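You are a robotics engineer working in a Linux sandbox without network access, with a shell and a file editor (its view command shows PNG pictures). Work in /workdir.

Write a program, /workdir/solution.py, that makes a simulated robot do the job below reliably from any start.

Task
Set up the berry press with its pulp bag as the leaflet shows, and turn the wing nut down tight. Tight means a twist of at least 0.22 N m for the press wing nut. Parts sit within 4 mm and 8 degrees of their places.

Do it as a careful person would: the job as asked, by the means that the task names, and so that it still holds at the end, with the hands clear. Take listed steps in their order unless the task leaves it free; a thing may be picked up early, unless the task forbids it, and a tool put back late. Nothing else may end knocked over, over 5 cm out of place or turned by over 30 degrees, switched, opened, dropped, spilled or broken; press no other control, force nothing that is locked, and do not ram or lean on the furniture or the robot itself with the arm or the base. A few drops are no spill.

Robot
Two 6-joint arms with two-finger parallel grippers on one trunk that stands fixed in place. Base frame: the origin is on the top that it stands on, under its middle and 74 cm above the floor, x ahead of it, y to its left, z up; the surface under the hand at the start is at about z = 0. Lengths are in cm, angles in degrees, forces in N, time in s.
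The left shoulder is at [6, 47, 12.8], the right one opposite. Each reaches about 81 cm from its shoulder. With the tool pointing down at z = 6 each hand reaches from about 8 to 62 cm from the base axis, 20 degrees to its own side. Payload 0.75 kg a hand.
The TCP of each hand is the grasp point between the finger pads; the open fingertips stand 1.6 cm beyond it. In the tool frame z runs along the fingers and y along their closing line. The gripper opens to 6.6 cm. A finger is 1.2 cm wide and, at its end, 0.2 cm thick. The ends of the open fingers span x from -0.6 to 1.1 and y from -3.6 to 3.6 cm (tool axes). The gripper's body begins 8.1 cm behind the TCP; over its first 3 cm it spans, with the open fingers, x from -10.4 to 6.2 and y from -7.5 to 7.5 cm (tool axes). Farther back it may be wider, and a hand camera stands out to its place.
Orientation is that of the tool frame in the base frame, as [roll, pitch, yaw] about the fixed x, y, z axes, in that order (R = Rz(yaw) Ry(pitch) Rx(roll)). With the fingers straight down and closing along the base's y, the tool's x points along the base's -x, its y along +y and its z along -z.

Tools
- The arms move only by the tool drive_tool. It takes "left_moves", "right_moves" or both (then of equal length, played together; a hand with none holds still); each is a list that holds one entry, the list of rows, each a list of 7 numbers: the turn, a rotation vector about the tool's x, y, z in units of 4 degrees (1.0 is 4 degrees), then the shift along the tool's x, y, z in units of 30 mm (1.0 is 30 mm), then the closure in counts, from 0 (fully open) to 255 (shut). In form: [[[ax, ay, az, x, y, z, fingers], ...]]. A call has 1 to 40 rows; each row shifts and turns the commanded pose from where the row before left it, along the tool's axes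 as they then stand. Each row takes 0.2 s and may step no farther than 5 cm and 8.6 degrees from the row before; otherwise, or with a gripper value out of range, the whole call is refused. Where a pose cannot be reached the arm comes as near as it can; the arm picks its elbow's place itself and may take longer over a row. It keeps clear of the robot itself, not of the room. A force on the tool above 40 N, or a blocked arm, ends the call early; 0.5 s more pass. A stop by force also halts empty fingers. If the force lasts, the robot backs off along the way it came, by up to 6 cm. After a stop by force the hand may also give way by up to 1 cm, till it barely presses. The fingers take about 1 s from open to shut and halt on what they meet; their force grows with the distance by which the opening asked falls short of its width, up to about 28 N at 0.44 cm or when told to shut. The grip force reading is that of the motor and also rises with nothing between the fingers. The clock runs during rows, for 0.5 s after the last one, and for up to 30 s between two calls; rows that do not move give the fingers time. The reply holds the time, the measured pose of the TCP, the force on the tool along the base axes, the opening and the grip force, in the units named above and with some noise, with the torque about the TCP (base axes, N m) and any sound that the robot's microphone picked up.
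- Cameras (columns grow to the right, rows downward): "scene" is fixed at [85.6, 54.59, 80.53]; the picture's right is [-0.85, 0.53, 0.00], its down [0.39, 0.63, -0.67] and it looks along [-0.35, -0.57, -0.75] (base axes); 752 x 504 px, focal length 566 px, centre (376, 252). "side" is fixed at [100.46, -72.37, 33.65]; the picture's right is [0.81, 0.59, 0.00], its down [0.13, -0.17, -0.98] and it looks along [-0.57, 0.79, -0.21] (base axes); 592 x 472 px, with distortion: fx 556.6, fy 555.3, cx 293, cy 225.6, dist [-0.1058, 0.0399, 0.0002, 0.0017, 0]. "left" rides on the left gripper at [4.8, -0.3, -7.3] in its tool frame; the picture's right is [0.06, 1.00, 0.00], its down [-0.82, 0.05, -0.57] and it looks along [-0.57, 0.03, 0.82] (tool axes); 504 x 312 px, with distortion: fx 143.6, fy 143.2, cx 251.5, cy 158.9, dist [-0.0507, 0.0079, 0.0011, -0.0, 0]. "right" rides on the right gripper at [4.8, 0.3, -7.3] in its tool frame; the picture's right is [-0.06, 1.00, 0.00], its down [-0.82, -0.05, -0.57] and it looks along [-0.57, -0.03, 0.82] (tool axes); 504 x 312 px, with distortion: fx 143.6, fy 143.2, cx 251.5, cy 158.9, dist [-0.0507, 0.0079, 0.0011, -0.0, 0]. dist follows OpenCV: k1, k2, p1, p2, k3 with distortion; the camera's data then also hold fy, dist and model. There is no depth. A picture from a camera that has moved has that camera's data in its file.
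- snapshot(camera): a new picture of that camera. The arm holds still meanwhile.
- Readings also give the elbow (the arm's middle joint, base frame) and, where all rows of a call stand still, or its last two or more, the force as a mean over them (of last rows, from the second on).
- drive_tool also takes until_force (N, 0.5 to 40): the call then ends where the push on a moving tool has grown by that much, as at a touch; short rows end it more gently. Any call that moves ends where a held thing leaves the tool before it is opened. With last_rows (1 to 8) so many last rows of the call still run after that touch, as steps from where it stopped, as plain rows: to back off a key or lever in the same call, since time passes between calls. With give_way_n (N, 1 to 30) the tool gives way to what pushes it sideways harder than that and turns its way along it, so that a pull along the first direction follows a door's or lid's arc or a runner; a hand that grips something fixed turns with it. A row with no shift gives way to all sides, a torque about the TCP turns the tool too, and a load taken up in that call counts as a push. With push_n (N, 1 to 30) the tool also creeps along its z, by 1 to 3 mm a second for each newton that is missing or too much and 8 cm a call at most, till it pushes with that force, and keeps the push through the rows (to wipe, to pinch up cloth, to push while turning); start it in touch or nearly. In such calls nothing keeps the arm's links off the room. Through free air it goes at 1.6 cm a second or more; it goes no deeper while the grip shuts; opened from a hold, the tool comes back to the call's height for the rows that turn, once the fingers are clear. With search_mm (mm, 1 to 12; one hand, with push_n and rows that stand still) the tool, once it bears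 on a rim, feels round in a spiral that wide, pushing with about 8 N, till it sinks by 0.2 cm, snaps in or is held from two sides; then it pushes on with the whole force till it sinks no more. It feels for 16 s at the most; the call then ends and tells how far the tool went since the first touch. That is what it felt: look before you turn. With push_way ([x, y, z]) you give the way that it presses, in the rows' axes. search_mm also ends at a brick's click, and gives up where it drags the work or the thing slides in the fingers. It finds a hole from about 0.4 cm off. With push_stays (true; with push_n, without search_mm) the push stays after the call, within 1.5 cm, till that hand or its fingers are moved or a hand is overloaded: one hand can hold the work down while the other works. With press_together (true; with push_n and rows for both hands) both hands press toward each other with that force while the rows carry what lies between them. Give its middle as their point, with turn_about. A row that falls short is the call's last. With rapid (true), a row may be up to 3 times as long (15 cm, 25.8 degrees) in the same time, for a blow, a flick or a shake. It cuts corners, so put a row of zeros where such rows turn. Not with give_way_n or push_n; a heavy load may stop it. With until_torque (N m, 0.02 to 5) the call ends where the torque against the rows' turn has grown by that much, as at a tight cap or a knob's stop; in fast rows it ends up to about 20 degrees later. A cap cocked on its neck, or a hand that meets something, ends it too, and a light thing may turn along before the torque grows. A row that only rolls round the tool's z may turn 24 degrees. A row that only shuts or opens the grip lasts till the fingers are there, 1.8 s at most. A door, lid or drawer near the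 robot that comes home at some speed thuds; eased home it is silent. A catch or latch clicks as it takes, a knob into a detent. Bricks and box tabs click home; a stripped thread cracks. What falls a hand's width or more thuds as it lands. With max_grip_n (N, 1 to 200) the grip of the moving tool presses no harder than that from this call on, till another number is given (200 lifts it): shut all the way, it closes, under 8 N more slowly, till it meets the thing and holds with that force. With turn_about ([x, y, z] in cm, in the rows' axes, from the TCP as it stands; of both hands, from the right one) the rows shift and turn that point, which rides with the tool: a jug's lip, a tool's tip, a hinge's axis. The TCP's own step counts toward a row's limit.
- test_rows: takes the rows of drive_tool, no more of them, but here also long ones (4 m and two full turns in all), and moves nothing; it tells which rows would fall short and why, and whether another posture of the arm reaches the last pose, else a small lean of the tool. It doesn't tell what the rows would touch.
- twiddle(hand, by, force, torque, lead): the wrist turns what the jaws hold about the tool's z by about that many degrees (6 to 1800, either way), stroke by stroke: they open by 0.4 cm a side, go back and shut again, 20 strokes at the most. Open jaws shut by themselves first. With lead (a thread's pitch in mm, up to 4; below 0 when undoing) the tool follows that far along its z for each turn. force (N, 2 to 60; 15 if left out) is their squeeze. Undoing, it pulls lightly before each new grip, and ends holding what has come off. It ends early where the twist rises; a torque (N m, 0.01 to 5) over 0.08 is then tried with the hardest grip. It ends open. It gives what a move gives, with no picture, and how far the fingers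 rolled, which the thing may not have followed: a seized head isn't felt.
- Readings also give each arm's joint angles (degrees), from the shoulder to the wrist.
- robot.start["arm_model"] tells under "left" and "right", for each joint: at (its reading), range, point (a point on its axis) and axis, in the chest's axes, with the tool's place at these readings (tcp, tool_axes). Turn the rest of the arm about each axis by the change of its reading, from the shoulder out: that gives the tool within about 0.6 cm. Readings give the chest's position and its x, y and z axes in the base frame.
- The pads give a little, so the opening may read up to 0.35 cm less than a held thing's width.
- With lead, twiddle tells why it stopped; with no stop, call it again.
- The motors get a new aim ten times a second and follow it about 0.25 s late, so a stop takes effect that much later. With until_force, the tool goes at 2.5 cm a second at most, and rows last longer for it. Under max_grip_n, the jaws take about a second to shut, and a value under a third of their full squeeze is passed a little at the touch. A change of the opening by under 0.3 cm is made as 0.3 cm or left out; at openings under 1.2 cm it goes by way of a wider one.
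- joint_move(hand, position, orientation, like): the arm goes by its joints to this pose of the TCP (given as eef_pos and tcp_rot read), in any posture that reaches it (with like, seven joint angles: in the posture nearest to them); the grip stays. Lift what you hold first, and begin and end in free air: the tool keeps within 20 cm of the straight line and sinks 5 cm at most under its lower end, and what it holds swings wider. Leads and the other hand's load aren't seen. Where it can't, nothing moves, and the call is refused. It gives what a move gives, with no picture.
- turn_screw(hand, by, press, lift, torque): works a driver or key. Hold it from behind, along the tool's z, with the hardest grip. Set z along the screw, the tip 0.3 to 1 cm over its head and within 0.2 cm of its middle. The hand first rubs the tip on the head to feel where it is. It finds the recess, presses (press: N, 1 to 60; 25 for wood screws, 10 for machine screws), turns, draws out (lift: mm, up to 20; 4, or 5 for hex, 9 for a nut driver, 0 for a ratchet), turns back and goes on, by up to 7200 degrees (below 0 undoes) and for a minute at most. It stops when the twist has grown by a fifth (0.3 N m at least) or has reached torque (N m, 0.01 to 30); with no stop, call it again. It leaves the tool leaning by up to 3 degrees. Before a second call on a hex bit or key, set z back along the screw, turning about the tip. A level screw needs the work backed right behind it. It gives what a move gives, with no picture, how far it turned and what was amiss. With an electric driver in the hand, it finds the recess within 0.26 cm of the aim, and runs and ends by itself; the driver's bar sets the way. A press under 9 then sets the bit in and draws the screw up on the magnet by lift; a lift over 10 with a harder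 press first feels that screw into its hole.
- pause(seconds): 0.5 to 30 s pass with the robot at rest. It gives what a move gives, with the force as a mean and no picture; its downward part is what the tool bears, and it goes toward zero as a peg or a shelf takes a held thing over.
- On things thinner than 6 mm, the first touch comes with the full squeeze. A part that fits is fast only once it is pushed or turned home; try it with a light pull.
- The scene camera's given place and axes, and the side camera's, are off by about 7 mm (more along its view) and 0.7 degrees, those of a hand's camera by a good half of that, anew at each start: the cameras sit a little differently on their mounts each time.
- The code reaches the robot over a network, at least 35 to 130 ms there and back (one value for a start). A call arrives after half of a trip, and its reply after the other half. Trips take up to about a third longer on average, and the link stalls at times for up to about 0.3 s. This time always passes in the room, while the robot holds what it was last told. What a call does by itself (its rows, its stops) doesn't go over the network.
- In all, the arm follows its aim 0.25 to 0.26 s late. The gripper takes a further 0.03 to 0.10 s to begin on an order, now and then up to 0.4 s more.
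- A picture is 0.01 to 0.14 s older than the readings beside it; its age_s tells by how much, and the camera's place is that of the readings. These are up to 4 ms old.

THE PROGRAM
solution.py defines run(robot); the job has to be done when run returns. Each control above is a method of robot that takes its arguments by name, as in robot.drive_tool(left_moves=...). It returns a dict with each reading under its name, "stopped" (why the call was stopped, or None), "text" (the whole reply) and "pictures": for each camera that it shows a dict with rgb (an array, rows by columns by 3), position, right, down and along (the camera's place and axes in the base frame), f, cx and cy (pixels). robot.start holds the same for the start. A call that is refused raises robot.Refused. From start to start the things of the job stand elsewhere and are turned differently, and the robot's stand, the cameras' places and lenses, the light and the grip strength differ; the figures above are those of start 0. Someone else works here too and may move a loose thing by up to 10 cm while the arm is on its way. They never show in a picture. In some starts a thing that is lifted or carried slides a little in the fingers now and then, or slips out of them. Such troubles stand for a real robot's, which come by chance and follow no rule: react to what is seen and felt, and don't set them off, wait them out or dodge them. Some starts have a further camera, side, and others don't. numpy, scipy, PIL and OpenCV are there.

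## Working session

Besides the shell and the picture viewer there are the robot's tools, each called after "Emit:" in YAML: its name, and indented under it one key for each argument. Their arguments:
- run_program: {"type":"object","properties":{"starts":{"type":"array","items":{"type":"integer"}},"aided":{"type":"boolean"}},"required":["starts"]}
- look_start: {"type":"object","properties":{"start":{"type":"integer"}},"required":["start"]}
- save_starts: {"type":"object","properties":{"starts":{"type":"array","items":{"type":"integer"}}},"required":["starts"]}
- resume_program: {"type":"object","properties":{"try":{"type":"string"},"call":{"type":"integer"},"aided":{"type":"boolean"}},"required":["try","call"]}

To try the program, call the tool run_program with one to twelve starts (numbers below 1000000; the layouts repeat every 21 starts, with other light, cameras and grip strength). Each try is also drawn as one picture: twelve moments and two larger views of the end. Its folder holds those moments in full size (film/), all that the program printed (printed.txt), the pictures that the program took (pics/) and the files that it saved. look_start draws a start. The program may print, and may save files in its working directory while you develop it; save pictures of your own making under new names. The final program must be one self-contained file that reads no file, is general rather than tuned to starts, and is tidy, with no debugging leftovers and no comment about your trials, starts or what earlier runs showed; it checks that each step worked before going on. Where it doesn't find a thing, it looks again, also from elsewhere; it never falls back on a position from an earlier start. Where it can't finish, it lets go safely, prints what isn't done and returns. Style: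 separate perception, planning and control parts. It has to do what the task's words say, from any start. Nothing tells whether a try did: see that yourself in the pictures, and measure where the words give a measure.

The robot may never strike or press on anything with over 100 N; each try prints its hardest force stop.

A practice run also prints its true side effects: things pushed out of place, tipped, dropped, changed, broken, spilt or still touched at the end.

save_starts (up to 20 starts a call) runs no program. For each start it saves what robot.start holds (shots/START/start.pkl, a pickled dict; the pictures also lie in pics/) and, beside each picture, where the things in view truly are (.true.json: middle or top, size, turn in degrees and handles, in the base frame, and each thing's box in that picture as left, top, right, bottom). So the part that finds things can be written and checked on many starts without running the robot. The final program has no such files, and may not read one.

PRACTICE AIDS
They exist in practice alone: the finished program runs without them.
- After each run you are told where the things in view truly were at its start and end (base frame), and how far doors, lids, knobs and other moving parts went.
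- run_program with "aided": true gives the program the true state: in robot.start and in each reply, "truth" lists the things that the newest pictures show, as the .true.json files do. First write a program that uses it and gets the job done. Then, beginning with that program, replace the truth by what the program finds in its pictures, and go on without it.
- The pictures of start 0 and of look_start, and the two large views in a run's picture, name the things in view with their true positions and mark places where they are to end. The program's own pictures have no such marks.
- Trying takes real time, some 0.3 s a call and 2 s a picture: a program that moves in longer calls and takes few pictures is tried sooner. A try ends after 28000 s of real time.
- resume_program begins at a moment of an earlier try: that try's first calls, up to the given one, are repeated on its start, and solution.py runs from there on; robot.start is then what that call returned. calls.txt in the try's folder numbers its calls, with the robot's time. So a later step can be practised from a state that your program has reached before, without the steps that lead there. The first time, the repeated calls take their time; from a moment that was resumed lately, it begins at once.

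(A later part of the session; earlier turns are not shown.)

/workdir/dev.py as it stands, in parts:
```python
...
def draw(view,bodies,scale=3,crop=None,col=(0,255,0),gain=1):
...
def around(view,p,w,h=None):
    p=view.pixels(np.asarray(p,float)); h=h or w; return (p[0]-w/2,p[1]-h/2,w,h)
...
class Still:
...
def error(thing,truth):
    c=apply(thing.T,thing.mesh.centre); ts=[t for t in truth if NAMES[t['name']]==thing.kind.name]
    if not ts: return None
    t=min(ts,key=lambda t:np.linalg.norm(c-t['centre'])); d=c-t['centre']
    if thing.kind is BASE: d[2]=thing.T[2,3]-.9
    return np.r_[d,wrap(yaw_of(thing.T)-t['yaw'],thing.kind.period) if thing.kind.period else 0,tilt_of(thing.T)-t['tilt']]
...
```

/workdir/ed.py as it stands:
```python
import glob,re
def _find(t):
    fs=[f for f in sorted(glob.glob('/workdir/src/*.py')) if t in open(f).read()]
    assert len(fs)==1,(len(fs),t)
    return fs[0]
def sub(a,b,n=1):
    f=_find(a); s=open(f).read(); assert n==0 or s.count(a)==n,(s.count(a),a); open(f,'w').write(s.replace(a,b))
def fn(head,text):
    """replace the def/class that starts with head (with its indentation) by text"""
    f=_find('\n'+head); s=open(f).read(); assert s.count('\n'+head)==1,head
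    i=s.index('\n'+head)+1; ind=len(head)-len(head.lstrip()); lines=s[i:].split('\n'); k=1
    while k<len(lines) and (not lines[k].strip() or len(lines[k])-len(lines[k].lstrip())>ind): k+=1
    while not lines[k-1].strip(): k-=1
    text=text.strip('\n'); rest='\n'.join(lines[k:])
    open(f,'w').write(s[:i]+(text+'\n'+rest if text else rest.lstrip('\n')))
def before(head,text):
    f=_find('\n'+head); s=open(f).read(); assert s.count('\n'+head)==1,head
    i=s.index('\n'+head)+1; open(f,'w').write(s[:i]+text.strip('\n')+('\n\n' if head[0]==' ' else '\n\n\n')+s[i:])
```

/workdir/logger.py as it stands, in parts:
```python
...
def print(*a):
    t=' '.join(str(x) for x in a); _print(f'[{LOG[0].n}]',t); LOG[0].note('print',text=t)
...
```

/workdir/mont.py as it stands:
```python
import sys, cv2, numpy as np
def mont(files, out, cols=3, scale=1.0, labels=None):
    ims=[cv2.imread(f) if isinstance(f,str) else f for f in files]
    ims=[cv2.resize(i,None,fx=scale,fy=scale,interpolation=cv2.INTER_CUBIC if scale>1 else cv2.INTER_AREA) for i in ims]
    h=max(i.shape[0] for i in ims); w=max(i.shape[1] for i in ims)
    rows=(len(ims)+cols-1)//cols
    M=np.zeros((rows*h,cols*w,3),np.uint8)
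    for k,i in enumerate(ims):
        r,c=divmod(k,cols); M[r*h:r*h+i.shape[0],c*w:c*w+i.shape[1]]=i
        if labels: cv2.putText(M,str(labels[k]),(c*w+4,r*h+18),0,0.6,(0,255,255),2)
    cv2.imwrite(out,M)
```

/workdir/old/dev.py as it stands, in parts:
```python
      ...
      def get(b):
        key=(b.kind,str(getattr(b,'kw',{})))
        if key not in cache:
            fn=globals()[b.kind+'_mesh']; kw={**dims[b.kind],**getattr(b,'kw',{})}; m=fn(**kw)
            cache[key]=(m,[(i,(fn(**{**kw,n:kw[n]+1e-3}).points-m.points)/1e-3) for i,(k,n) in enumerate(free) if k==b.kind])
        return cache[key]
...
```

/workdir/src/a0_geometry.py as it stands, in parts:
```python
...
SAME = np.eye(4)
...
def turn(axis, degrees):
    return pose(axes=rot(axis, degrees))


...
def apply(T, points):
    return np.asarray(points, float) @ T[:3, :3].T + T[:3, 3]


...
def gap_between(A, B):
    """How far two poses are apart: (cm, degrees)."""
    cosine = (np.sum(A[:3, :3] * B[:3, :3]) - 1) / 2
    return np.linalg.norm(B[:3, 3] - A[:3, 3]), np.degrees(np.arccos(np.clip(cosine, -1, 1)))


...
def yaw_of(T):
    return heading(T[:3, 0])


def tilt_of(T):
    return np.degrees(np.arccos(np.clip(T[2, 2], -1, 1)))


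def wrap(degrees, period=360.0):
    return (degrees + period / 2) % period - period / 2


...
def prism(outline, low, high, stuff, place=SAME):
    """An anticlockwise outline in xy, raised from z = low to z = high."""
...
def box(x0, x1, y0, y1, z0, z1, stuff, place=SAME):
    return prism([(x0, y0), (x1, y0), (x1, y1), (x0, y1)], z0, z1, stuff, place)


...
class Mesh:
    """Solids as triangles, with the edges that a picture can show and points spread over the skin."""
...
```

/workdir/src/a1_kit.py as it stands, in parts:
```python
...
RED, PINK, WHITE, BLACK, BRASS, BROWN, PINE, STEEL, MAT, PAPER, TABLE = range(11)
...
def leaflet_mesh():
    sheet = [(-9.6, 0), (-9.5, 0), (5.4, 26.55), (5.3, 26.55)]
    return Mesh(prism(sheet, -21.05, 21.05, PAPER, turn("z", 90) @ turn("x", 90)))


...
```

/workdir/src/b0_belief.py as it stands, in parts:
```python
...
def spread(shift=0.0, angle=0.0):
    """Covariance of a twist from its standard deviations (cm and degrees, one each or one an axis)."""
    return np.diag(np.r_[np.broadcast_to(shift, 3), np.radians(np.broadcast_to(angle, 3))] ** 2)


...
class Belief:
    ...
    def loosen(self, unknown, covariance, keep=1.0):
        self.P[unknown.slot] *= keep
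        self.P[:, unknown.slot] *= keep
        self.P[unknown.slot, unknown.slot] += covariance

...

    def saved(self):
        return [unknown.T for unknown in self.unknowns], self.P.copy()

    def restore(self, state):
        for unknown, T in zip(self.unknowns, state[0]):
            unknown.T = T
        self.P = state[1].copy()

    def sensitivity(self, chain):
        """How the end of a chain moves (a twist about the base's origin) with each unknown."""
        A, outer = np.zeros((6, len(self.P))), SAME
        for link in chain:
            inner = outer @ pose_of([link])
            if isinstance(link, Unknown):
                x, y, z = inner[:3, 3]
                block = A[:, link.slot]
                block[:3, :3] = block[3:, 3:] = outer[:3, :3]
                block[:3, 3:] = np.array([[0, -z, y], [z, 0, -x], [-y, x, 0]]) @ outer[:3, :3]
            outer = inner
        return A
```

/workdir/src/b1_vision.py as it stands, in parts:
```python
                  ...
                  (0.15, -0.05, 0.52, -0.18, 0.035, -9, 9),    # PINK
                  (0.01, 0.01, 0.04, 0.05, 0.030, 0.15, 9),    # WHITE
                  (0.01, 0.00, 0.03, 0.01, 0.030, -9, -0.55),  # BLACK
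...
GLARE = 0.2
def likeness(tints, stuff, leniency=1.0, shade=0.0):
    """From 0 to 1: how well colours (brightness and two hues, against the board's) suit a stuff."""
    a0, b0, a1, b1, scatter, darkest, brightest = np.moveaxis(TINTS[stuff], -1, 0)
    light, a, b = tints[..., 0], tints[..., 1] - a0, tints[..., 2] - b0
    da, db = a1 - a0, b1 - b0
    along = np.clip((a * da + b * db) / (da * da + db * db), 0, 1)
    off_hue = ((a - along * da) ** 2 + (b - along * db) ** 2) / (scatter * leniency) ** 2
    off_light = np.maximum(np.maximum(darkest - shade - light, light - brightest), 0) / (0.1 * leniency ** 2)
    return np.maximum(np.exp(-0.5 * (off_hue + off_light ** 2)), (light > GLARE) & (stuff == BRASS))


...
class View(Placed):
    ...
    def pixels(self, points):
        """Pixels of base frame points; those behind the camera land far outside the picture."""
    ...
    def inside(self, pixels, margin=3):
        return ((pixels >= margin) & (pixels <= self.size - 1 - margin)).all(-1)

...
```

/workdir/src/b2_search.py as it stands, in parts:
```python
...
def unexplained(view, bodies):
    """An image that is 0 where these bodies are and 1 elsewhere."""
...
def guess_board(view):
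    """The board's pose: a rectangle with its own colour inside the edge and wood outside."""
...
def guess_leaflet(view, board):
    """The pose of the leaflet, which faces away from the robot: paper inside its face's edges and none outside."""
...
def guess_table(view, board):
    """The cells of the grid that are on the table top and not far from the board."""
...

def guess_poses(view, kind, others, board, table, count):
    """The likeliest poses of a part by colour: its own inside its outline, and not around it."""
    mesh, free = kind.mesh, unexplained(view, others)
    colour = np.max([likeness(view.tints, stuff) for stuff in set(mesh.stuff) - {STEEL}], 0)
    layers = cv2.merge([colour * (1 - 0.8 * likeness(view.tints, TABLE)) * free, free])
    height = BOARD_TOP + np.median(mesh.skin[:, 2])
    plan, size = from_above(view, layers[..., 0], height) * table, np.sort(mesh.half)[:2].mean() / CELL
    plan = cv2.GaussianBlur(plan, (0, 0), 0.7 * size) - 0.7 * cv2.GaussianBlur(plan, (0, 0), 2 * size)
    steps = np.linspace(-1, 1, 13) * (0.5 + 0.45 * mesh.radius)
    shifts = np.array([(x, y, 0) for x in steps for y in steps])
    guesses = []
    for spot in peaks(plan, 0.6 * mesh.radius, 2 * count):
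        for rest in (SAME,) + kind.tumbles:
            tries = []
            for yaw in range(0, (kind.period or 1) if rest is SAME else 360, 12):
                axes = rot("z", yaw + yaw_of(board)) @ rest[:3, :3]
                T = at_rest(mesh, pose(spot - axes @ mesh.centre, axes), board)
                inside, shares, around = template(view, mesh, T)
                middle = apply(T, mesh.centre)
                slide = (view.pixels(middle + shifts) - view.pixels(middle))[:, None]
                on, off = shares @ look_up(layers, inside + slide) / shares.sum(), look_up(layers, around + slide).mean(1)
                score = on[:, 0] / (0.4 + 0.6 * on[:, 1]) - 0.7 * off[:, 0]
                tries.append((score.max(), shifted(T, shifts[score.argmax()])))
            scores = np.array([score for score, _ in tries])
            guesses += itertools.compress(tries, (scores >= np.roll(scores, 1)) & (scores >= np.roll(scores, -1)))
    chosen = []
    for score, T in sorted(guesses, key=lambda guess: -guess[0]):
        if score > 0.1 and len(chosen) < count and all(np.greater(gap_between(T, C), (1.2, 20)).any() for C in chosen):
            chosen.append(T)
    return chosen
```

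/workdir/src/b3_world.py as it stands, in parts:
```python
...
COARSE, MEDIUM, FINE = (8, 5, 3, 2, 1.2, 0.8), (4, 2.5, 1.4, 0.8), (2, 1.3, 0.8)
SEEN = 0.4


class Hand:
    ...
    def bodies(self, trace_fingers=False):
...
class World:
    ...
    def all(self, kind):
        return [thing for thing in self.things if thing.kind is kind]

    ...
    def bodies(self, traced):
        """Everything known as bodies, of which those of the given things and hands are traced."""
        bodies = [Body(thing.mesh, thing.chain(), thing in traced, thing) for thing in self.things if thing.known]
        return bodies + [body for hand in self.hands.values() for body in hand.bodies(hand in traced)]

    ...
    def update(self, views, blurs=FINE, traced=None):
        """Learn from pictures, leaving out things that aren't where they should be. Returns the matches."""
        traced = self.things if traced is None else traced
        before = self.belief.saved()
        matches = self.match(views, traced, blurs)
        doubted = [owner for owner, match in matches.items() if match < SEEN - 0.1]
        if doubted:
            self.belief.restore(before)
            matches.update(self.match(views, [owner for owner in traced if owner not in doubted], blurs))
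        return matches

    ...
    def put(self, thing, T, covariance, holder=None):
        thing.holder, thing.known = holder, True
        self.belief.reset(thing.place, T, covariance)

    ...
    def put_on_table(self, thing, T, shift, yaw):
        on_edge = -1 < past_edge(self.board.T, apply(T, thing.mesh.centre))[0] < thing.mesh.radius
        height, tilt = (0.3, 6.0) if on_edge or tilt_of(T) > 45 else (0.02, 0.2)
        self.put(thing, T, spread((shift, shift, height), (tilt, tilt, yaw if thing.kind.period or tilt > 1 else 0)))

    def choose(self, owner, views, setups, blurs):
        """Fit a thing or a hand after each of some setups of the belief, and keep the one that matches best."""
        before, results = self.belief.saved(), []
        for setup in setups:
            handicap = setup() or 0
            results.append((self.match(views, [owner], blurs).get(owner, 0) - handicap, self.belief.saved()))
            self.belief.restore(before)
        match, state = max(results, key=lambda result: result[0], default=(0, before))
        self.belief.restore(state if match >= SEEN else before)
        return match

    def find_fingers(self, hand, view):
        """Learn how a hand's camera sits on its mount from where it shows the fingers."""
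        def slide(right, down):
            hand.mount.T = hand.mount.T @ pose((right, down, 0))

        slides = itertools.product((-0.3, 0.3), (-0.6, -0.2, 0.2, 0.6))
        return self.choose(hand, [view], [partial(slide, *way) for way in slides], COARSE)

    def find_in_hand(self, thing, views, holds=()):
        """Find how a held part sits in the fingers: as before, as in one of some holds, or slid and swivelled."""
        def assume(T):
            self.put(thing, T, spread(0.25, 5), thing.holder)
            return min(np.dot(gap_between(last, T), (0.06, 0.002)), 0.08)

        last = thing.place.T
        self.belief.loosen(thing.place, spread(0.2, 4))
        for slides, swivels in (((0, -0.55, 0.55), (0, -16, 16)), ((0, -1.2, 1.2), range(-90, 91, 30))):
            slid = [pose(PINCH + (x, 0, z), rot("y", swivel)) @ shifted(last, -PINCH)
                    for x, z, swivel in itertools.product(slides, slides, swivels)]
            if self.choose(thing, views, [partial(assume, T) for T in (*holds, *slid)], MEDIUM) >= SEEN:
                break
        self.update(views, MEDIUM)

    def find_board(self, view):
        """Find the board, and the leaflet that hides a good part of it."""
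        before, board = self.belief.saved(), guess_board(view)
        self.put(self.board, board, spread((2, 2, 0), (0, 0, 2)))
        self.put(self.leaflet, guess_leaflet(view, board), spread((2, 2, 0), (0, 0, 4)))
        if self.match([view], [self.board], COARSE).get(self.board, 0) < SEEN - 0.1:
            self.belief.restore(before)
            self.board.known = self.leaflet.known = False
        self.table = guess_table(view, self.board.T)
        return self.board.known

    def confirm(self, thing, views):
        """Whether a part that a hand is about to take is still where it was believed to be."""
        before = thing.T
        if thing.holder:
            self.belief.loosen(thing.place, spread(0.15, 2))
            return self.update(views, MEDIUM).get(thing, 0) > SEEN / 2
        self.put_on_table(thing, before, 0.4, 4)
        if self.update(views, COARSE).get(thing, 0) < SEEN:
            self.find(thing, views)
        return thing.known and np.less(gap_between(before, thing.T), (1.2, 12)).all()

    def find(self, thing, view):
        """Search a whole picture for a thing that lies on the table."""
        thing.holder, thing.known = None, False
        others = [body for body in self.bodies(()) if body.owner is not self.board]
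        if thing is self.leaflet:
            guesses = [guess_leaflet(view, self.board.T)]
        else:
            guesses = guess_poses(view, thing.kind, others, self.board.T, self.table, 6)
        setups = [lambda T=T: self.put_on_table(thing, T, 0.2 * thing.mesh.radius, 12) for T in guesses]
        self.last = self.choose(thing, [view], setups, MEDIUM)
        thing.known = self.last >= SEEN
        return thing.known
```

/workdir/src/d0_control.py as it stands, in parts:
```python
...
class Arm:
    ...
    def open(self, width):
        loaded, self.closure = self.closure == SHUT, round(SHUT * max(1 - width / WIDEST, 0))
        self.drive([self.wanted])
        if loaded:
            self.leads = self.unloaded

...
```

View /workdir/tmp/a.png

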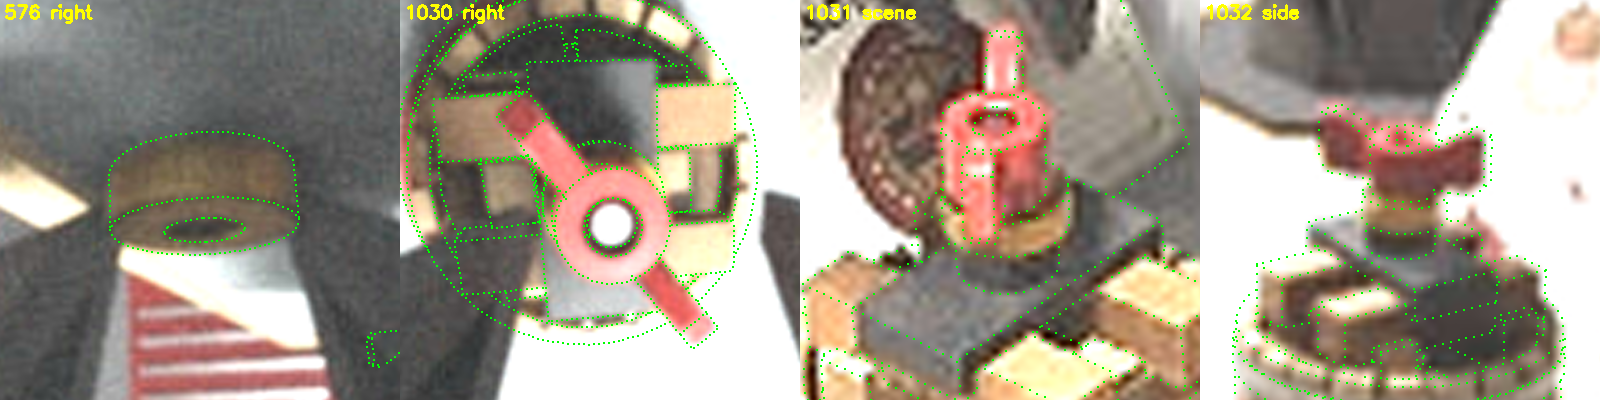

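```bash
cd /workdir && cat > tmp/e.py <<'EOF'
import sys; sys.path.insert(0,'/workdir')
from ed import *
sub("SEEN = 0.4\n","FAINT, DOUBTED, SEEN, CLEAR = 0.15, 0.3, 0.4, 0.5\n")
sub("if match < SEEN - 0.1]","if match < DOUBTED]")
sub(".get(self.board, 0) < SEEN - 0.1:",".get(self.board, 0) < DOUBTED:")
fn("    def choose(self",'''
    def choose(self, owner, views, setups, blurs, least=SEEN):
        """Fit a thing or a hand after each of some setups of the belief, and keep the best if it is good enough."""
        before, results = self.belief.saved(), []
        for setup in setups:
            handicap = setup() or 0
            results.append((self.match(views, [owner], blurs).get(owner, 0) - handicap, self.belief.saved()))
            self.belief.restore(before)
        match, state = max(results, key=lambda result: result[0], default=(0, before))
        self.belief.restore(state if match >= least else before)
        return match >= least
''')
sub("for T in (*holds, *slid)], MEDIUM) >= SEEN:","for T in (*holds, *slid)], MEDIUM):")
fn("    def confirm(self",'''
    def confirm(self, thing, views):
        """Whether a thing that a hand has come to is still where it was believed to be."""
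        before = thing.T
        if thing.holder:
            self.belief.loosen(thing.place, spread(0.15, 2))
            return self.update(views, MEDIUM).get(thing, 0) > FAINT
        self.put_on_table(thing, before, 0.4, 4)
        match = self.update(views, COARSE).get(thing, 0)
        if match < CLEAR:
            self.find(thing, views, match)
        return thing.known and np.less(gap_between(before, thing.T), (1.2, 12)).all()
''')
fn("    def find(self, thing",'''
    def find(self, thing, views, match=0.0):
        """Search the table for a thing. Its present pose, with the given match, stands unless another is better."""
        holder, was_known = thing.holder, thing.known
        others = [body for body in self.bodies(()) if body.owner not in (self.board, thing)]
        if thing is self.leaflet:
            guesses = [guess_leaflet(view, self.board.T) for view in views]
        else:
            guesses = distinct(T for view in views for T in guess_poses(view, thing.kind, others, self.board.T, self.table))
        setups = [partial(self.put_on_table, thing, T, 0.2 * thing.mesh.radius, 12) for T in guesses]
        if not self.choose(thing, views, setups, MEDIUM, max(SEEN, match + 0.05)):
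            thing.holder, thing.known = holder, was_known and (match > FAINT or holder is not None)

    def discover(self, views):
        """Find the board and the things in the first view, then bring the other cameras into line with it."""
        if self.find_board(views[0]):
            for thing in self.things[1:]:
                self.find(thing, views[:1])
            for view in views[1:]:
                self.update([view], COARSE)
            self.base.known = False

    def survey(self, covered=()):
        """Look with all cameras, and search for each thing that doesn't show clearly where it should be."""
        cameras = sorted(self.stands) + list(self.hands)
        if not self.board.known:
            self.discover([self.view(camera) for camera in cameras])
        views = [self.view(camera) for camera in cameras]
        matches = self.update(views, MEDIUM)
        for thing in self.things[1:] if self.board.known else ():
            match = matches.get(thing, float(thing.known))
            if match < (SEEN if thing.holder else CLEAR) and thing not in covered and thing.holder in (None, self.base):
                self.find(thing, views, match)
''')
sub("def guess_poses(view, kind, others, board, table, count):","def guess_poses(view, kind, others, board, table, count=5):")
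sub('''    chosen = []
    for score, T in sorted(guesses, key=lambda guess: -guess[0]):
        if score > 0.1 and len(chosen) < count and all(np.greater(gap_between(T, C), (1.2, 20)).any() for C in chosen):
            chosen.append(T)
    return chosen
''','''    return distinct(T for score, T in sorted(guesses, key=lambda guess: -guess[0]) if score > 0.1)[:count]
''')
before("def guess_poses(",'''
def distinct(poses):
    """The poses, without those that are close to an earlier one."""
    chosen = []
    for T in poses:
        if all(np.greater(gap_between(T, earlier), (1.2, 20)).any() for earlier in chosen):
            chosen.append(T)
    return chosen
''')
EOF
python tmp/e.py
cat > t1.py <<'EOF'
"""t1.py starts [noside]: initial survey on the saved starts"""
from dev import *
ims=[]
for n in eval(sys.argv[1]):
    r=Still(n)
    if 'noside' in sys.argv: r.start['pictures'].pop('side')
    tr=list(r.truth)
    for c in ('side','left','right'): tr+=json.load(open(f'shots/{n}/pics/000_{c}.true.json'))['things']
    w=World(r); t0=time.time()
    for s,h in w.hands.items(): w.find_fingers(h,w.view(s))
    w.survey(); s=''
    if not w.board.known: print(n,'no board'); continue
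    V=[w.view(c) for c in r.start['pictures']]; m=w.update(V,MEDIUM); E=[]
    for t in w.things[1:]:
        e=error(t,tr)
        if not t.known: s+=f' {t.kind.name}(MISS)'; continue
        if m.get(t,0)<.55: s+=f' {t.kind.name} {m.get(t,0):.2f}'
        if e is not None and t is not w.leaflet:
            E.append(np.abs(e))
            if (np.abs(e)>[1.5,1.5,1,6,12]).any(): s+=f' {t.kind.name}(WRONG {np.round(e).astype(int)})'
    print(n,f'{time.time()-t0:.0f}s',np.round(np.max(E,0),1),'baseyaw',round(wrap(yaw_of(w.base.T)-[u for u in tr if 'board' in u['name']][0]['yaw'],180),1),s,flush=True)
    if 'draw' in sys.argv: ims+=[cv2.resize(draw(v,w.bodies(w.things),2),(1000,660),interpolation=cv2.INTER_AREA) for v in V]
if ims: mont(ims[:4],'tmp/a.png',2)
EOF
export OMP_NUM_THREADS=1 OPENBLAS_NUM_THREADS=1; (python t1.py "range(0,10)" > tmp/o1 2>&1 &  python t1.py "range(10,20)" > tmp/o2 2>&1; wait); cat tmp/o1 tmp/o2
```

```text
0 10s [1.2 0.3 0.1 2.1 3. ] baseyaw 0.2 
1 9s [1.  0.5 0.1 0.4 1. ] baseyaw -0.3  bag 0.53
2 9s [0.6 0.3 0.1 1.8 2.7] baseyaw -0.9  bag 0.47
3 9s [0.4 0.4 0.1 0.6 1.4] baseyaw 0.1 
4 9s [0.8 0.2 0.1 0.7 0.2] baseyaw -0.4  leaflet 0.52
5 9s [0.1 0.5 0.1 0.6 2.7] baseyaw 0.3 
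6 7s [0.7 0.7 0.1 0.5 0.3] baseyaw -0.4 
7 8s [0.9 0.4 0.1 0.4 2.4] baseyaw 0.1  bag 0.53 drum 0.52
8 16s [0.5 0.8 0.1 1.  3.4] baseyaw 0.8  leaflet 0.53
9 9s [0.3 1.  0.3 0.7 1.5] baseyaw -0.1  bag 0.54 ring 0.55
10 9s [0.3 0.3 0.1 0.6 0.7] baseyaw -0.5 
11 9s [0.6 0.8 0.1 1.2 1.1] baseyaw 0.9 
12 11s [0.9 0.5 0.1 1.3 0.2] baseyaw -0.2 
13 9s [1.1 1.1 0.1 1.2 1.3] baseyaw 0.8  drum 0.51 nut 0.55
14 12s [0.3 0.7 0.2 4.1 7.7] baseyaw 0.3  bag 0.53
15 7s [0.2 0.2 0.1 1.  1.4] baseyaw 0.3  bag 0.55
16 11s [0.7 0.5 0.4 0.7 5.3] baseyaw 0.6 
17 10s [0.2 1.1 0.2 0.4 2. ] baseyaw -0.4 
18 9s [0.5 0.7 0.1 0.5 2.5] baseyaw 0.2 
19 11s [0.9 1.2 0.1 0.3 0.4] baseyaw 0.4  drum 0.52
```

```bash
cd /workdir && export OMP_NUM_THREADS=1 OPENBLAS_NUM_THREADS=1; (python t1.py "range(20,40)" > tmp/o1 2>&1 &  python t1.py "range(0,40)" noside > tmp/o2 2>&1; wait); grep -c . tmp/o1 tmp/o2; grep -E "MISS|WRONG|board|Error| 0\.[0-4][0-9]" tmp/o1 tmp/o2
```

```text
tmp/o1:20
tmp/o2:40
tmp/o1:22 14s [1.8 0.3 0.4 1.1 5.9] baseyaw -0.6  bag(WRONG [-2  0  0  0  6]) grate(WRONG [-2  0  0  0  0]) drum(WRONG [-2  0  0  0  0])
tmp/o1:29 9s [0.2 0.8 0.1 0.8 2.6] baseyaw 0.3  bag 0.48 drum 0.55
tmp/o1:31 7s [0.1 1.6 0.1 0.4 0.7] baseyaw -0.3  bag 0.52 grate(WRONG [ 0 -2  0  0  0]) drum(WRONG [ 0 -2  0  0  0]) yoke(WRONG [ 0 -2  0  0  0])
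tmp/o1:36 10s [ 0.2  0.4  0.6  2.5 13.9] baseyaw 0.4  nut(WRONG [ 0  0 -1 -2 14])
tmp/o1:37 14s [ 1.8  1.3  0.5  1.9 10.6] baseyaw -0.1  bag(WRONG [-2 -1 -1  0  1]) drum(WRONG [-2 -1  0  0  0])
tmp/o2:1 9s [1.3 0.7 0.1 0.8 1.5] baseyaw -0.6  ring(MISS)
tmp/o2:4 9s [ 1.4  0.3  0.1  0.7 98.1] baseyaw -0.4  leaflet 0.52 ring(WRONG [-1  0  0  0 98])
tmp/o2:8 15s [ 1.1  0.8  0.6  1.6 84.7] baseyaw 1.1  leaflet 0.52 ring(WRONG [ 0 -1  1  0 85])
tmp/o2:9 10s [ 0.8  1.6  0.9  0.6 88.7] baseyaw -0.1  bag(WRONG [ 0 -2 -1  0 -2]) ring 0.38 ring(WRONG [-1 -1  1  0 89])
tmp/o2:10 8s [ 0.4  0.8  0.7  0.7 90.7] baseyaw -0.6  ring 0.50 ring(WRONG [ 0 -1  1  0 91])
tmp/o2:11 7s [ 0.7  1.   0.6  1.5 86. ] baseyaw 1.0  ring 0.51 ring(WRONG [ 0 -1  1  0 86])
tmp/o2:13 15s [ 1.5  1.1  0.9  2.3 26. ] baseyaw 1.1  base 0.53 drum 0.47 nut 0.52 nut(WRONG [-2  0 -1  2  3]) ring 0.55 ring(WRONG [-1 -1  0  0 26]) plate 0.51 plate 0.48 yoke 0.50
tmp/o2:14 10s [ 1.4  3.6  0.6  0.8 27.2] baseyaw 0.0  bag 0.48 bag(WRONG [-1 -4 -1  0 27]) block 0.54 block(WRONG [ 0 -3  0 -1  0])
tmp/o2:19 8s [ 1.1  1.3  1.2  0.5 90.5] baseyaw 0.0  drum 0.49 ring(WRONG [-1  0  1  0 90])
tmp/o2:22 8s [ 4.5 26.   1.2  1.1 96.7] baseyaw -0.7  bag(WRONG [-2  0  0  0  6]) grate(WRONG [-2  0  0  0  0]) drum 0.54 drum(WRONG [-2  0  0  0  0]) ring(WRONG [  5 -26   1   0  97])
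tmp/o2:24 7s [0.4 0.4 0.1 1.4 2. ] baseyaw -0.3  drum 0.49
tmp/o2:25 7s [0.2 1.2 0.1 0.7 0.2] baseyaw -0.1  ring(MISS)
tmp/o2:31 6s [0.2 1.7 0.1 0.6 1.2] baseyaw -0.4  base(WRONG [ 0 -2  0  0  0]) bag(WRONG [ 0 -2  0  0  0]) grate(WRONG [ 0 -2  0  0  0]) drum(WRONG [ 0 -2  0  0  0]) nut(WRONG [ 0 -2  0  0  1]) ring(WRONG [ 0 -2  0  0  0]) plate(WRONG [ 0 -2  0 -1  0]) yoke(WRONG [ 0 -2  0  0  0])
tmp/o2:32 6s [1.6 0.6 0.1 1.1 2.8] baseyaw -0.4  bag(WRONG [-2  0  0  0  0]) drum 0.50
tmp/o2:33 9s [1.6 0.3 0.  1.4 0.4] baseyaw -0.0  plate(WRONG [ 2  0  0 -1  0]) block(WRONG [ 2  0  0 -1  0])
tmp/o2:36 8s [ 0.2  0.7  0.6  2.5 86.2] baseyaw 0.5  ring(WRONG [ 0 -1  1  0 86])
tmp/o2:37 12s [ 2.1  1.6  0.5  2.9 17.7] baseyaw -0.5  bag(WRONG [-2 -2 -1  0  2]) grate(WRONG [-2 -1  0  0  0]) drum 0.53 drum(WRONG [-2 -1  0  0  0]) nut(WRONG [-1 -1  0  3 18]) ring(WRONG [-2 -1  0  0  0])
```

```bash
cd /workdir && export OMP_NUM_THREADS=1 OPENBLAS_NUM_THREADS=1; cat > t2.py <<'EOF'
from dev import *
ims=[];lab=[]
for n in eval(sys.argv[1]):
    r=Still(n); r.start['pictures'].pop('side'); w=World(r)
    for s,h in w.hands.items(): w.find_fingers(h,w.view(s))
    w.survey(); u=[u for u in r.truth if sys.argv[2] in u['name']][0]
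    for c in r.start['pictures']:
        v=w.view(c)
        if v.inside(v.pixels(np.array(u['centre']))): ims.append(draw(v,w.bodies(w.things),5,around(v,u['centre'],50))); lab.append(f'{n} {c}')
mont(ims,'tmp/a.png',6,1.0,lab)
EOF
python t2.py "[1,4,10,22,25,36]" ring
```

```text
(no output)
```

View /workdir/tmp/a.png

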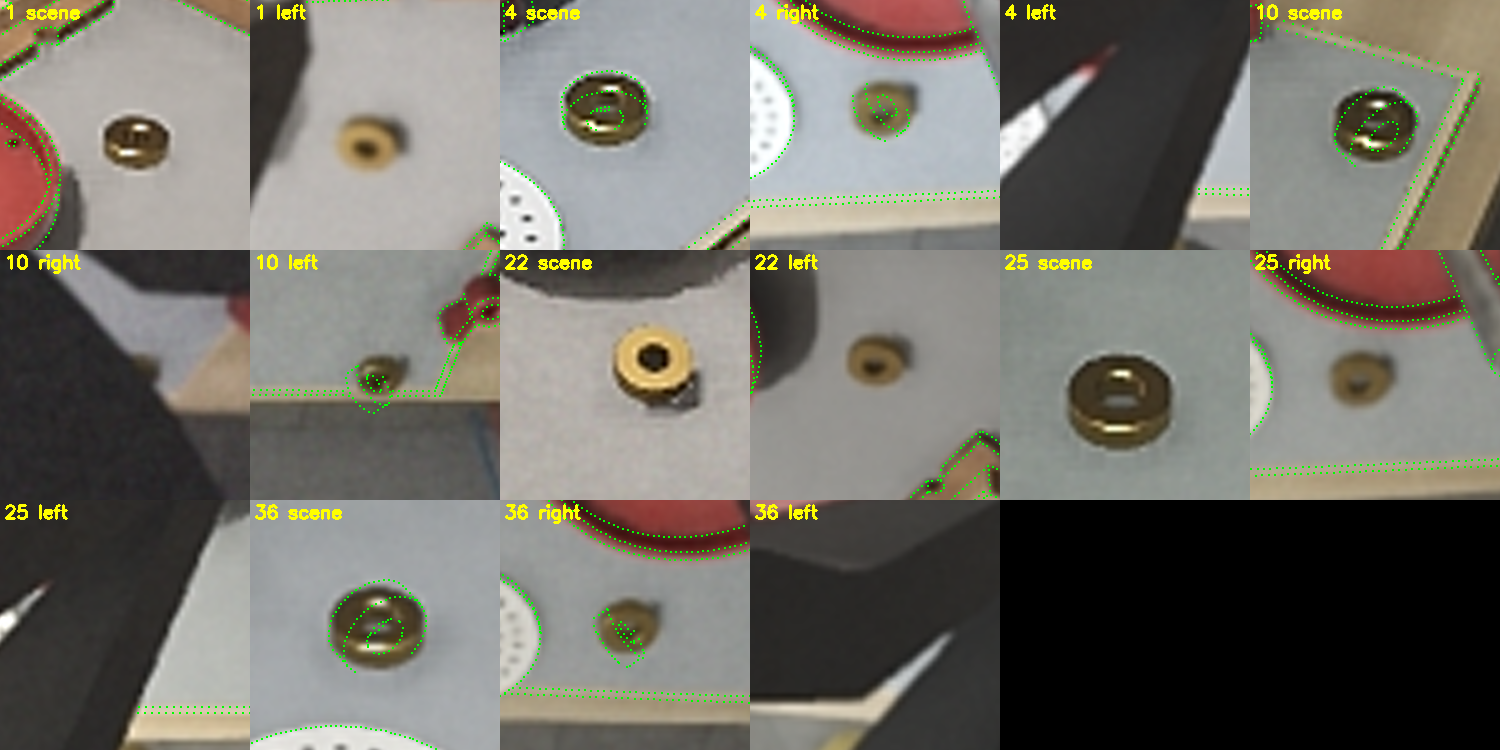

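```bash
cd /workdir && export OMP_NUM_THREADS=1 OPENBLAS_NUM_THREADS=1; cat > t3.py <<'EOF'
from dev import *
ims=[];lab=[]
for n in eval(sys.argv[1]):
    r=Still(n); r.start['pictures'].pop('side'); w=World(r)
    for s,h in w.hands.items(): w.find_fingers(h,w.view(s))
    w.survey(); u=[u for u in r.truth if sys.argv[2] in u['name']][0]; t=[t for t in w.things if t.kind.name==sys.argv[2]][0]
    others = [body for body in w.bodies(()) if body.owner not in (w.board, t)]
    for c in r.start['pictures']:
        v=w.view(c); G=guess_poses(v,t.kind,others,w.board.T,w.table)
        print(n,c,[(tuple(np.round(apply(T,t.mesh.centre)-u['centre'])[:2].astype(int)),round(tilt_of(T))) for T in G])
        if c=='scene':
            col=np.max([likeness(v.tints, stuff) for stuff in set(t.mesh.stuff) - {STEEL}], 0)*(1 - 0.8 * likeness(v.tints, TABLE))*unexplained(v,others)
            ims+=[v.rgb[:,:,::-1].astype(np.uint8),cv2.cvtColor((col*255).astype(np.uint8),cv2.COLOR_GRAY2BGR)]
            p=v.pixels(np.array(u['centre'])).astype(int); cv2.circle(ims[-1],tuple(map(int,p)),20,(0,0,255))
mont(ims,'tmp/a.png',2,1.0)
EOF
python t3.py "[1,22,25]" ring
```

```text
1 scene [((-17, -37), 90), ((-16, -37), 90), ((3, -2), 90), ((-18, -36), 90), ((3, -2), 90)]
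1 right []
1 left [((-15, -29), 90), ((-15, -29), 90), ((-15, -29), 90), ((0, 0), 90), ((0, 0), 90)]
22 scene [((-1, 0), 90), ((-1, 1), 90), ((-1, 0), 90), ((-1, 0), 90), ((-1, 0), 0)]
22 right []
22 left [((21, -18), 90), ((21, -18), 90), ((21, -18), 90), ((21, -18), 90), ((-18, -45), 90)]
25 scene [((-32, -20), 90), ((-32, -20), 90), ((-41, -21), 90), ((-32, -20), 90), ((-32, -20), 90)]
25 right [((-34, -24), 90), ((-34, -24), 90), ((-33, -23), 90), ((-33, -23), 90), ((-35, -25), 90)]
25 left [((13, -3), 90), ((13, -3), 90), ((13, -3), 90), ((13, -3), 90), ((13, -3), 90)]
```

View /workdir/tmp/a.png

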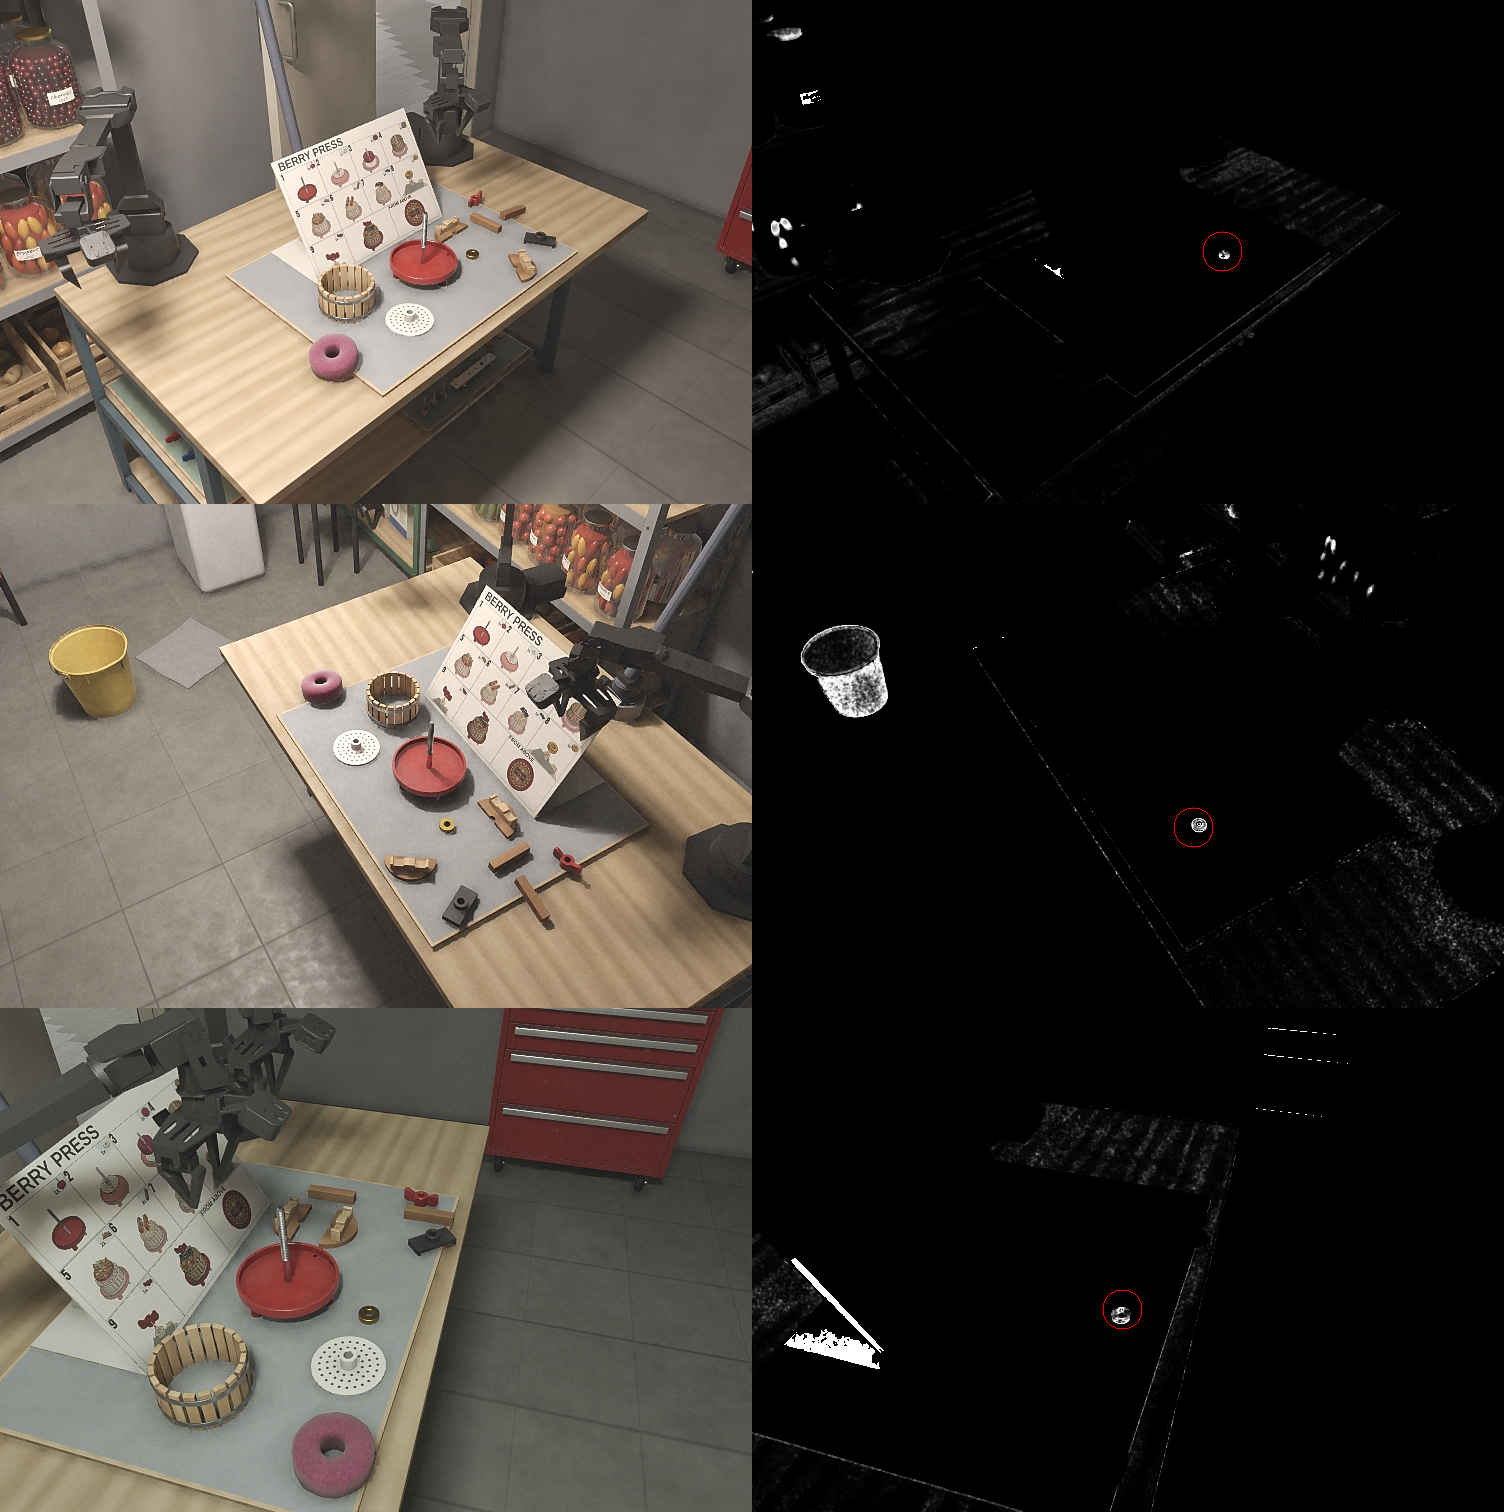

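```bash
cd /workdir && cat > tmp/e.py <<'EOF'
import sys; sys.path.insert(0,'/workdir')
from ed import *
sub('''    return Mesh(prism(sheet, -21.05, 21.05, PAPER, turn("z", 90) @ turn("x", 90)))''','''    return Mesh(prism(sheet, -21.05, 21.05, PAPER, turn("z", 90) @ turn("x", 90)),
                box(-21.05, 21.05, -9.5, 9.6, 0, 0.1, PAPER))''')
sub("FAINT, DOUBTED, SEEN, CLEAR = 0.15, 0.3, 0.4, 0.5","FAINT, DOUBTED, SEEN, CLEAR, SURE = 0.15, 0.3, 0.4, 0.5, 0.65")
fn("    def choose(self",'''
    def saved(self):
        return self.belief.saved(), [(thing.holder, thing.known) for thing in self.things]

    def restore(self, state):
        self.belief.restore(state[0])
        for thing, flags in zip(self.things, state[1]):
            thing.holder, thing.known = flags

    def choose(self, owner, views, setups, blurs, least=SEEN):
        """Fit a thing or a hand after each of some setups, and keep the best. Returns its match, or 0 if too poor."""
        before = best = self.saved()
        best_match = 0.0
        for setup in setups:
            handicap = setup() or 0
            match = self.match(views, [owner], blurs).get(owner, 0) - handicap
            if match > max(least, best_match):
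                best, best_match = self.saved(), match
            self.restore(before)
        self.restore(best)
        return best_match
''')
fn("    def find_board(self",'''
    def find_board(self, view):
        """Find the board, and the leaflet that hides a good part of it."""
        def assume(board):
            self.put(self.board, board, spread((2, 2, 0), (0, 0, 2)))
            self.put(self.leaflet, guess_leaflet(view, board), spread((2, 2, 0), (0, 0, 4)))

        self.choose(self.board, [view], [partial(assume, guess_board(view))], COARSE, DOUBTED)
        self.table = guess_table(view, self.board.T)
        return self.board.known
''')
fn("    def find(self, thing",'''
    def find(self, thing, views, match=0.0):
        """Search the table for a thing. Its present pose, with the given match, stands unless another is better."""
        others = [body for body in self.bodies(()) if body.owner not in (self.board, thing)]
        thing.known &= match > FAINT or thing.holder is not None
        for rests in ((SAME,), thing.kind.tumbles):
            if match > SURE or not rests:
                break
            if thing is self.leaflet:
                guesses = [guess_leaflet(view, self.board.T) for view in views]
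            else:
                guesses = [T for view in views
                           for T in guess_poses(view, thing.kind, rests, others, self.board.T, self.table)]
            setups = [partial(self.put_on_table, thing, T, 0.2 * thing.mesh.radius, 12) for T in distinct(guesses)]
            match = self.choose(thing, views, setups, MEDIUM, max(SEEN, match + 0.05)) or match
''')
sub("def guess_poses(view, kind, others, board, table, count=5):","def guess_poses(view, kind, rests, others, board, table, count=5):")
sub("for rest in (SAME,) + kind.tumbles:","for rest in rests:")
EOF
python tmp/e.py; export OMP_NUM_THREADS=1 OPENBLAS_NUM_THREADS=1; sed -i 's/\[1.5,1.5,1,6,12\]/[2.5,2.5,1,6,12]/' t1.py; (python t1.py "range(0,20)" noside > tmp/o1 2>&1 &  python t1.py "range(20,40)" noside > tmp/o2 2>&1; wait); grep -c . tmp/o1 tmp/o2; grep -hE "MISS|WRONG|board|Error| 0\.[0-4][0-9]" tmp/o1 tmp/o2
```

```text
tmp/o1:20
tmp/o2:20
0 9s [ 1.   0.5  0.1  4.1 14.3] baseyaw 0.2  nut(WRONG [-1  0  0  4 14])
7 8s [0.6 1.4 1.  0.3 6.3] baseyaw 0.3  bag(WRONG [-1 -1 -1  0  6]) drum 0.52
9 10s [0.2 1.1 0.1 0.7 3. ] baseyaw -0.3  ring 0.49
19 6s [1.2 1.1 0.1 0.4 0.2] baseyaw -0.1  drum 0.49
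22 8s [10.2 26.   1.   1.4  6.1] baseyaw -0.5  ring(WRONG [ 10 -26   0   0   0])
26 6s [1.5 0.2 0.1 0.6 1.5] baseyaw 0.3  drum 0.46
37 9s [ 0.8  1.6  0.5  3.3 18.4] baseyaw 0.0  nut(WRONG [ 0 -1  0  3 18])
```

```bash
cd /workdir && export OMP_NUM_THREADS=1 OPENBLAS_NUM_THREADS=1; cat > t3.py <<'EOF'
from dev import *
ims=[];lab=[]
om=World.match
def match(w,views,traced,blurs):
    m=om(w,views,traced,blurs)
    if len(traced)==1 and isinstance(traced[0],Thing) and traced[0].kind.name==sys.argv[2]:
        t=traced[0]; print(len(views),round(m.get(t,0),2),np.round(error(t,r.truth),1))
        if m.get(t,0)>.3:
            for v in views:
                c=apply(t.T,t.mesh.centre)
                if v.inside(v.pixels(c)): ims.append(draw(v,w.bodies([t]),4,around(v,c,60))); lab.append(f'{len(views)} {m.get(t,0):.2f}')
    return m
World.match=match
for n in eval(sys.argv[1]):
    r=Still(n); r.start['pictures'].pop('side'); w=World(r)
    for s,h in w.hands.items(): w.find_fingers(h,w.view(s))
    w.survey()
mont(ims[:18],'tmp/a.png',6,1.0,lab)
EOF
python t3.py "[22]" ring
```

```text
1 0.63 [  3.8 -25.6   0.    0.    0. ]
1 0.53 [  8.8 -30.   -0.    0.    0. ]
1 0.57 [  4.4 -29.8  -0.    0.    0. ]
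1 0.51 [  7.8 -23.7   0.    0.    0. ]
1 0.65 [ 10.  -25.7   0.    0.    0. ]
```

View /workdir/tmp/a.png

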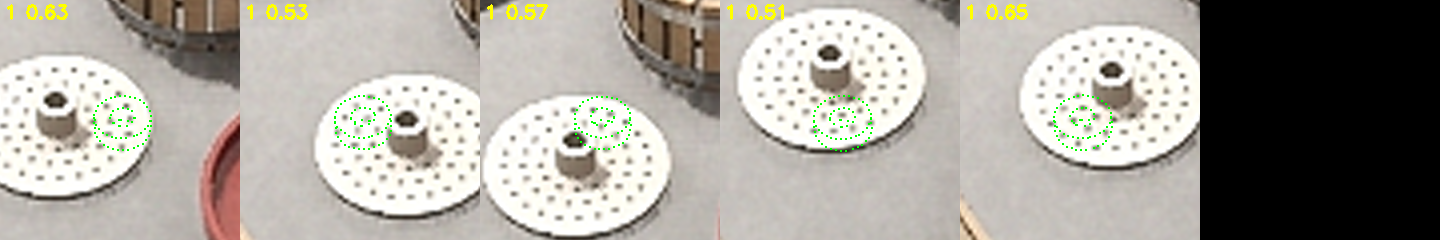

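```bash
cd /workdir && cat > tmp/e.py <<'EOF'
import sys; sys.path.insert(0,'/workdir')
from ed import *
sub("(0.01, 0.01, 0.04, 0.05, 0.030, 0.15, 9),    # WHITE","(-0.04, -0.03, 0.05, 0.06, 0.030, 0.15, 9),  # WHITE")
sub("(light > GLARE) & (stuff == BRASS))","0.75 * (light > GLARE) * (stuff == BRASS))")
fn("    def discover(self",'''
    def discover(self, views):
        """Find the board in the first view, and use the things found there to bring the other cameras into line."""
        if self.find_board(views[0]):
            for thing in self.things[1:]:
                self.find(thing, views[:1])
            for view in views[1:]:
                self.update([view], COARSE)
            for thing in self.things:
                thing.known &= thing in (self.board, self.leaflet)
''')
sub("return np.maximum(np.exp(-0.5 * (off_hue + off_light ** 2)), 0.75 * (light > GLARE) * (stuff == BRASS))","return np.maximum(np.exp(-0.5 * (off_hue + off_light ** 2)), ((light > GLARE) & (stuff == BRASS)) * np.float32(0.75))")
EOF
python tmp/e.py; export OMP_NUM_THREADS=1 OPENBLAS_NUM_THREADS=1; (python t1.py "range(0,20)" noside > tmp/o1 2>&1 &  python t1.py "range(20,40)" noside > tmp/o2 2>&1; wait); grep -c . tmp/o1 tmp/o2; grep -hE "MISS|WRONG|board|Error| 0\.[0-4][0-9]" tmp/o1 tmp/o2
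```

```text
tmp/o1:20
tmp/o2:20
7 14s [0.9 1.4 1.1 0.3 7.5] baseyaw 0.2  bag(WRONG [-1 -1 -1  0  7]) drum 0.51
9 16s [0.1 0.3 0.3 0.3 1.7] baseyaw -0.0  ring 0.49
19 12s [1.1 1.3 0.1 0.7 0.2] baseyaw -0.2  drum 0.48
24 15s [0.7 0.4 0.1 6.4 9.9] baseyaw -0.5  drum 0.49 nut(WRONG [ 0  0  0 -6 10])
26 13s [1.7 0.3 0.1 0.6 2. ] baseyaw 0.1  drum 0.47
29 15s [1.  2.5 0.8 1.2 7.6] baseyaw -0.1  bag(WRONG [-1 -3 -1  0  8]) drum 0.53
33 11s [0.9 0.5 0.  1.2 0.3] baseyaw -0.0  plate(MISS)
```

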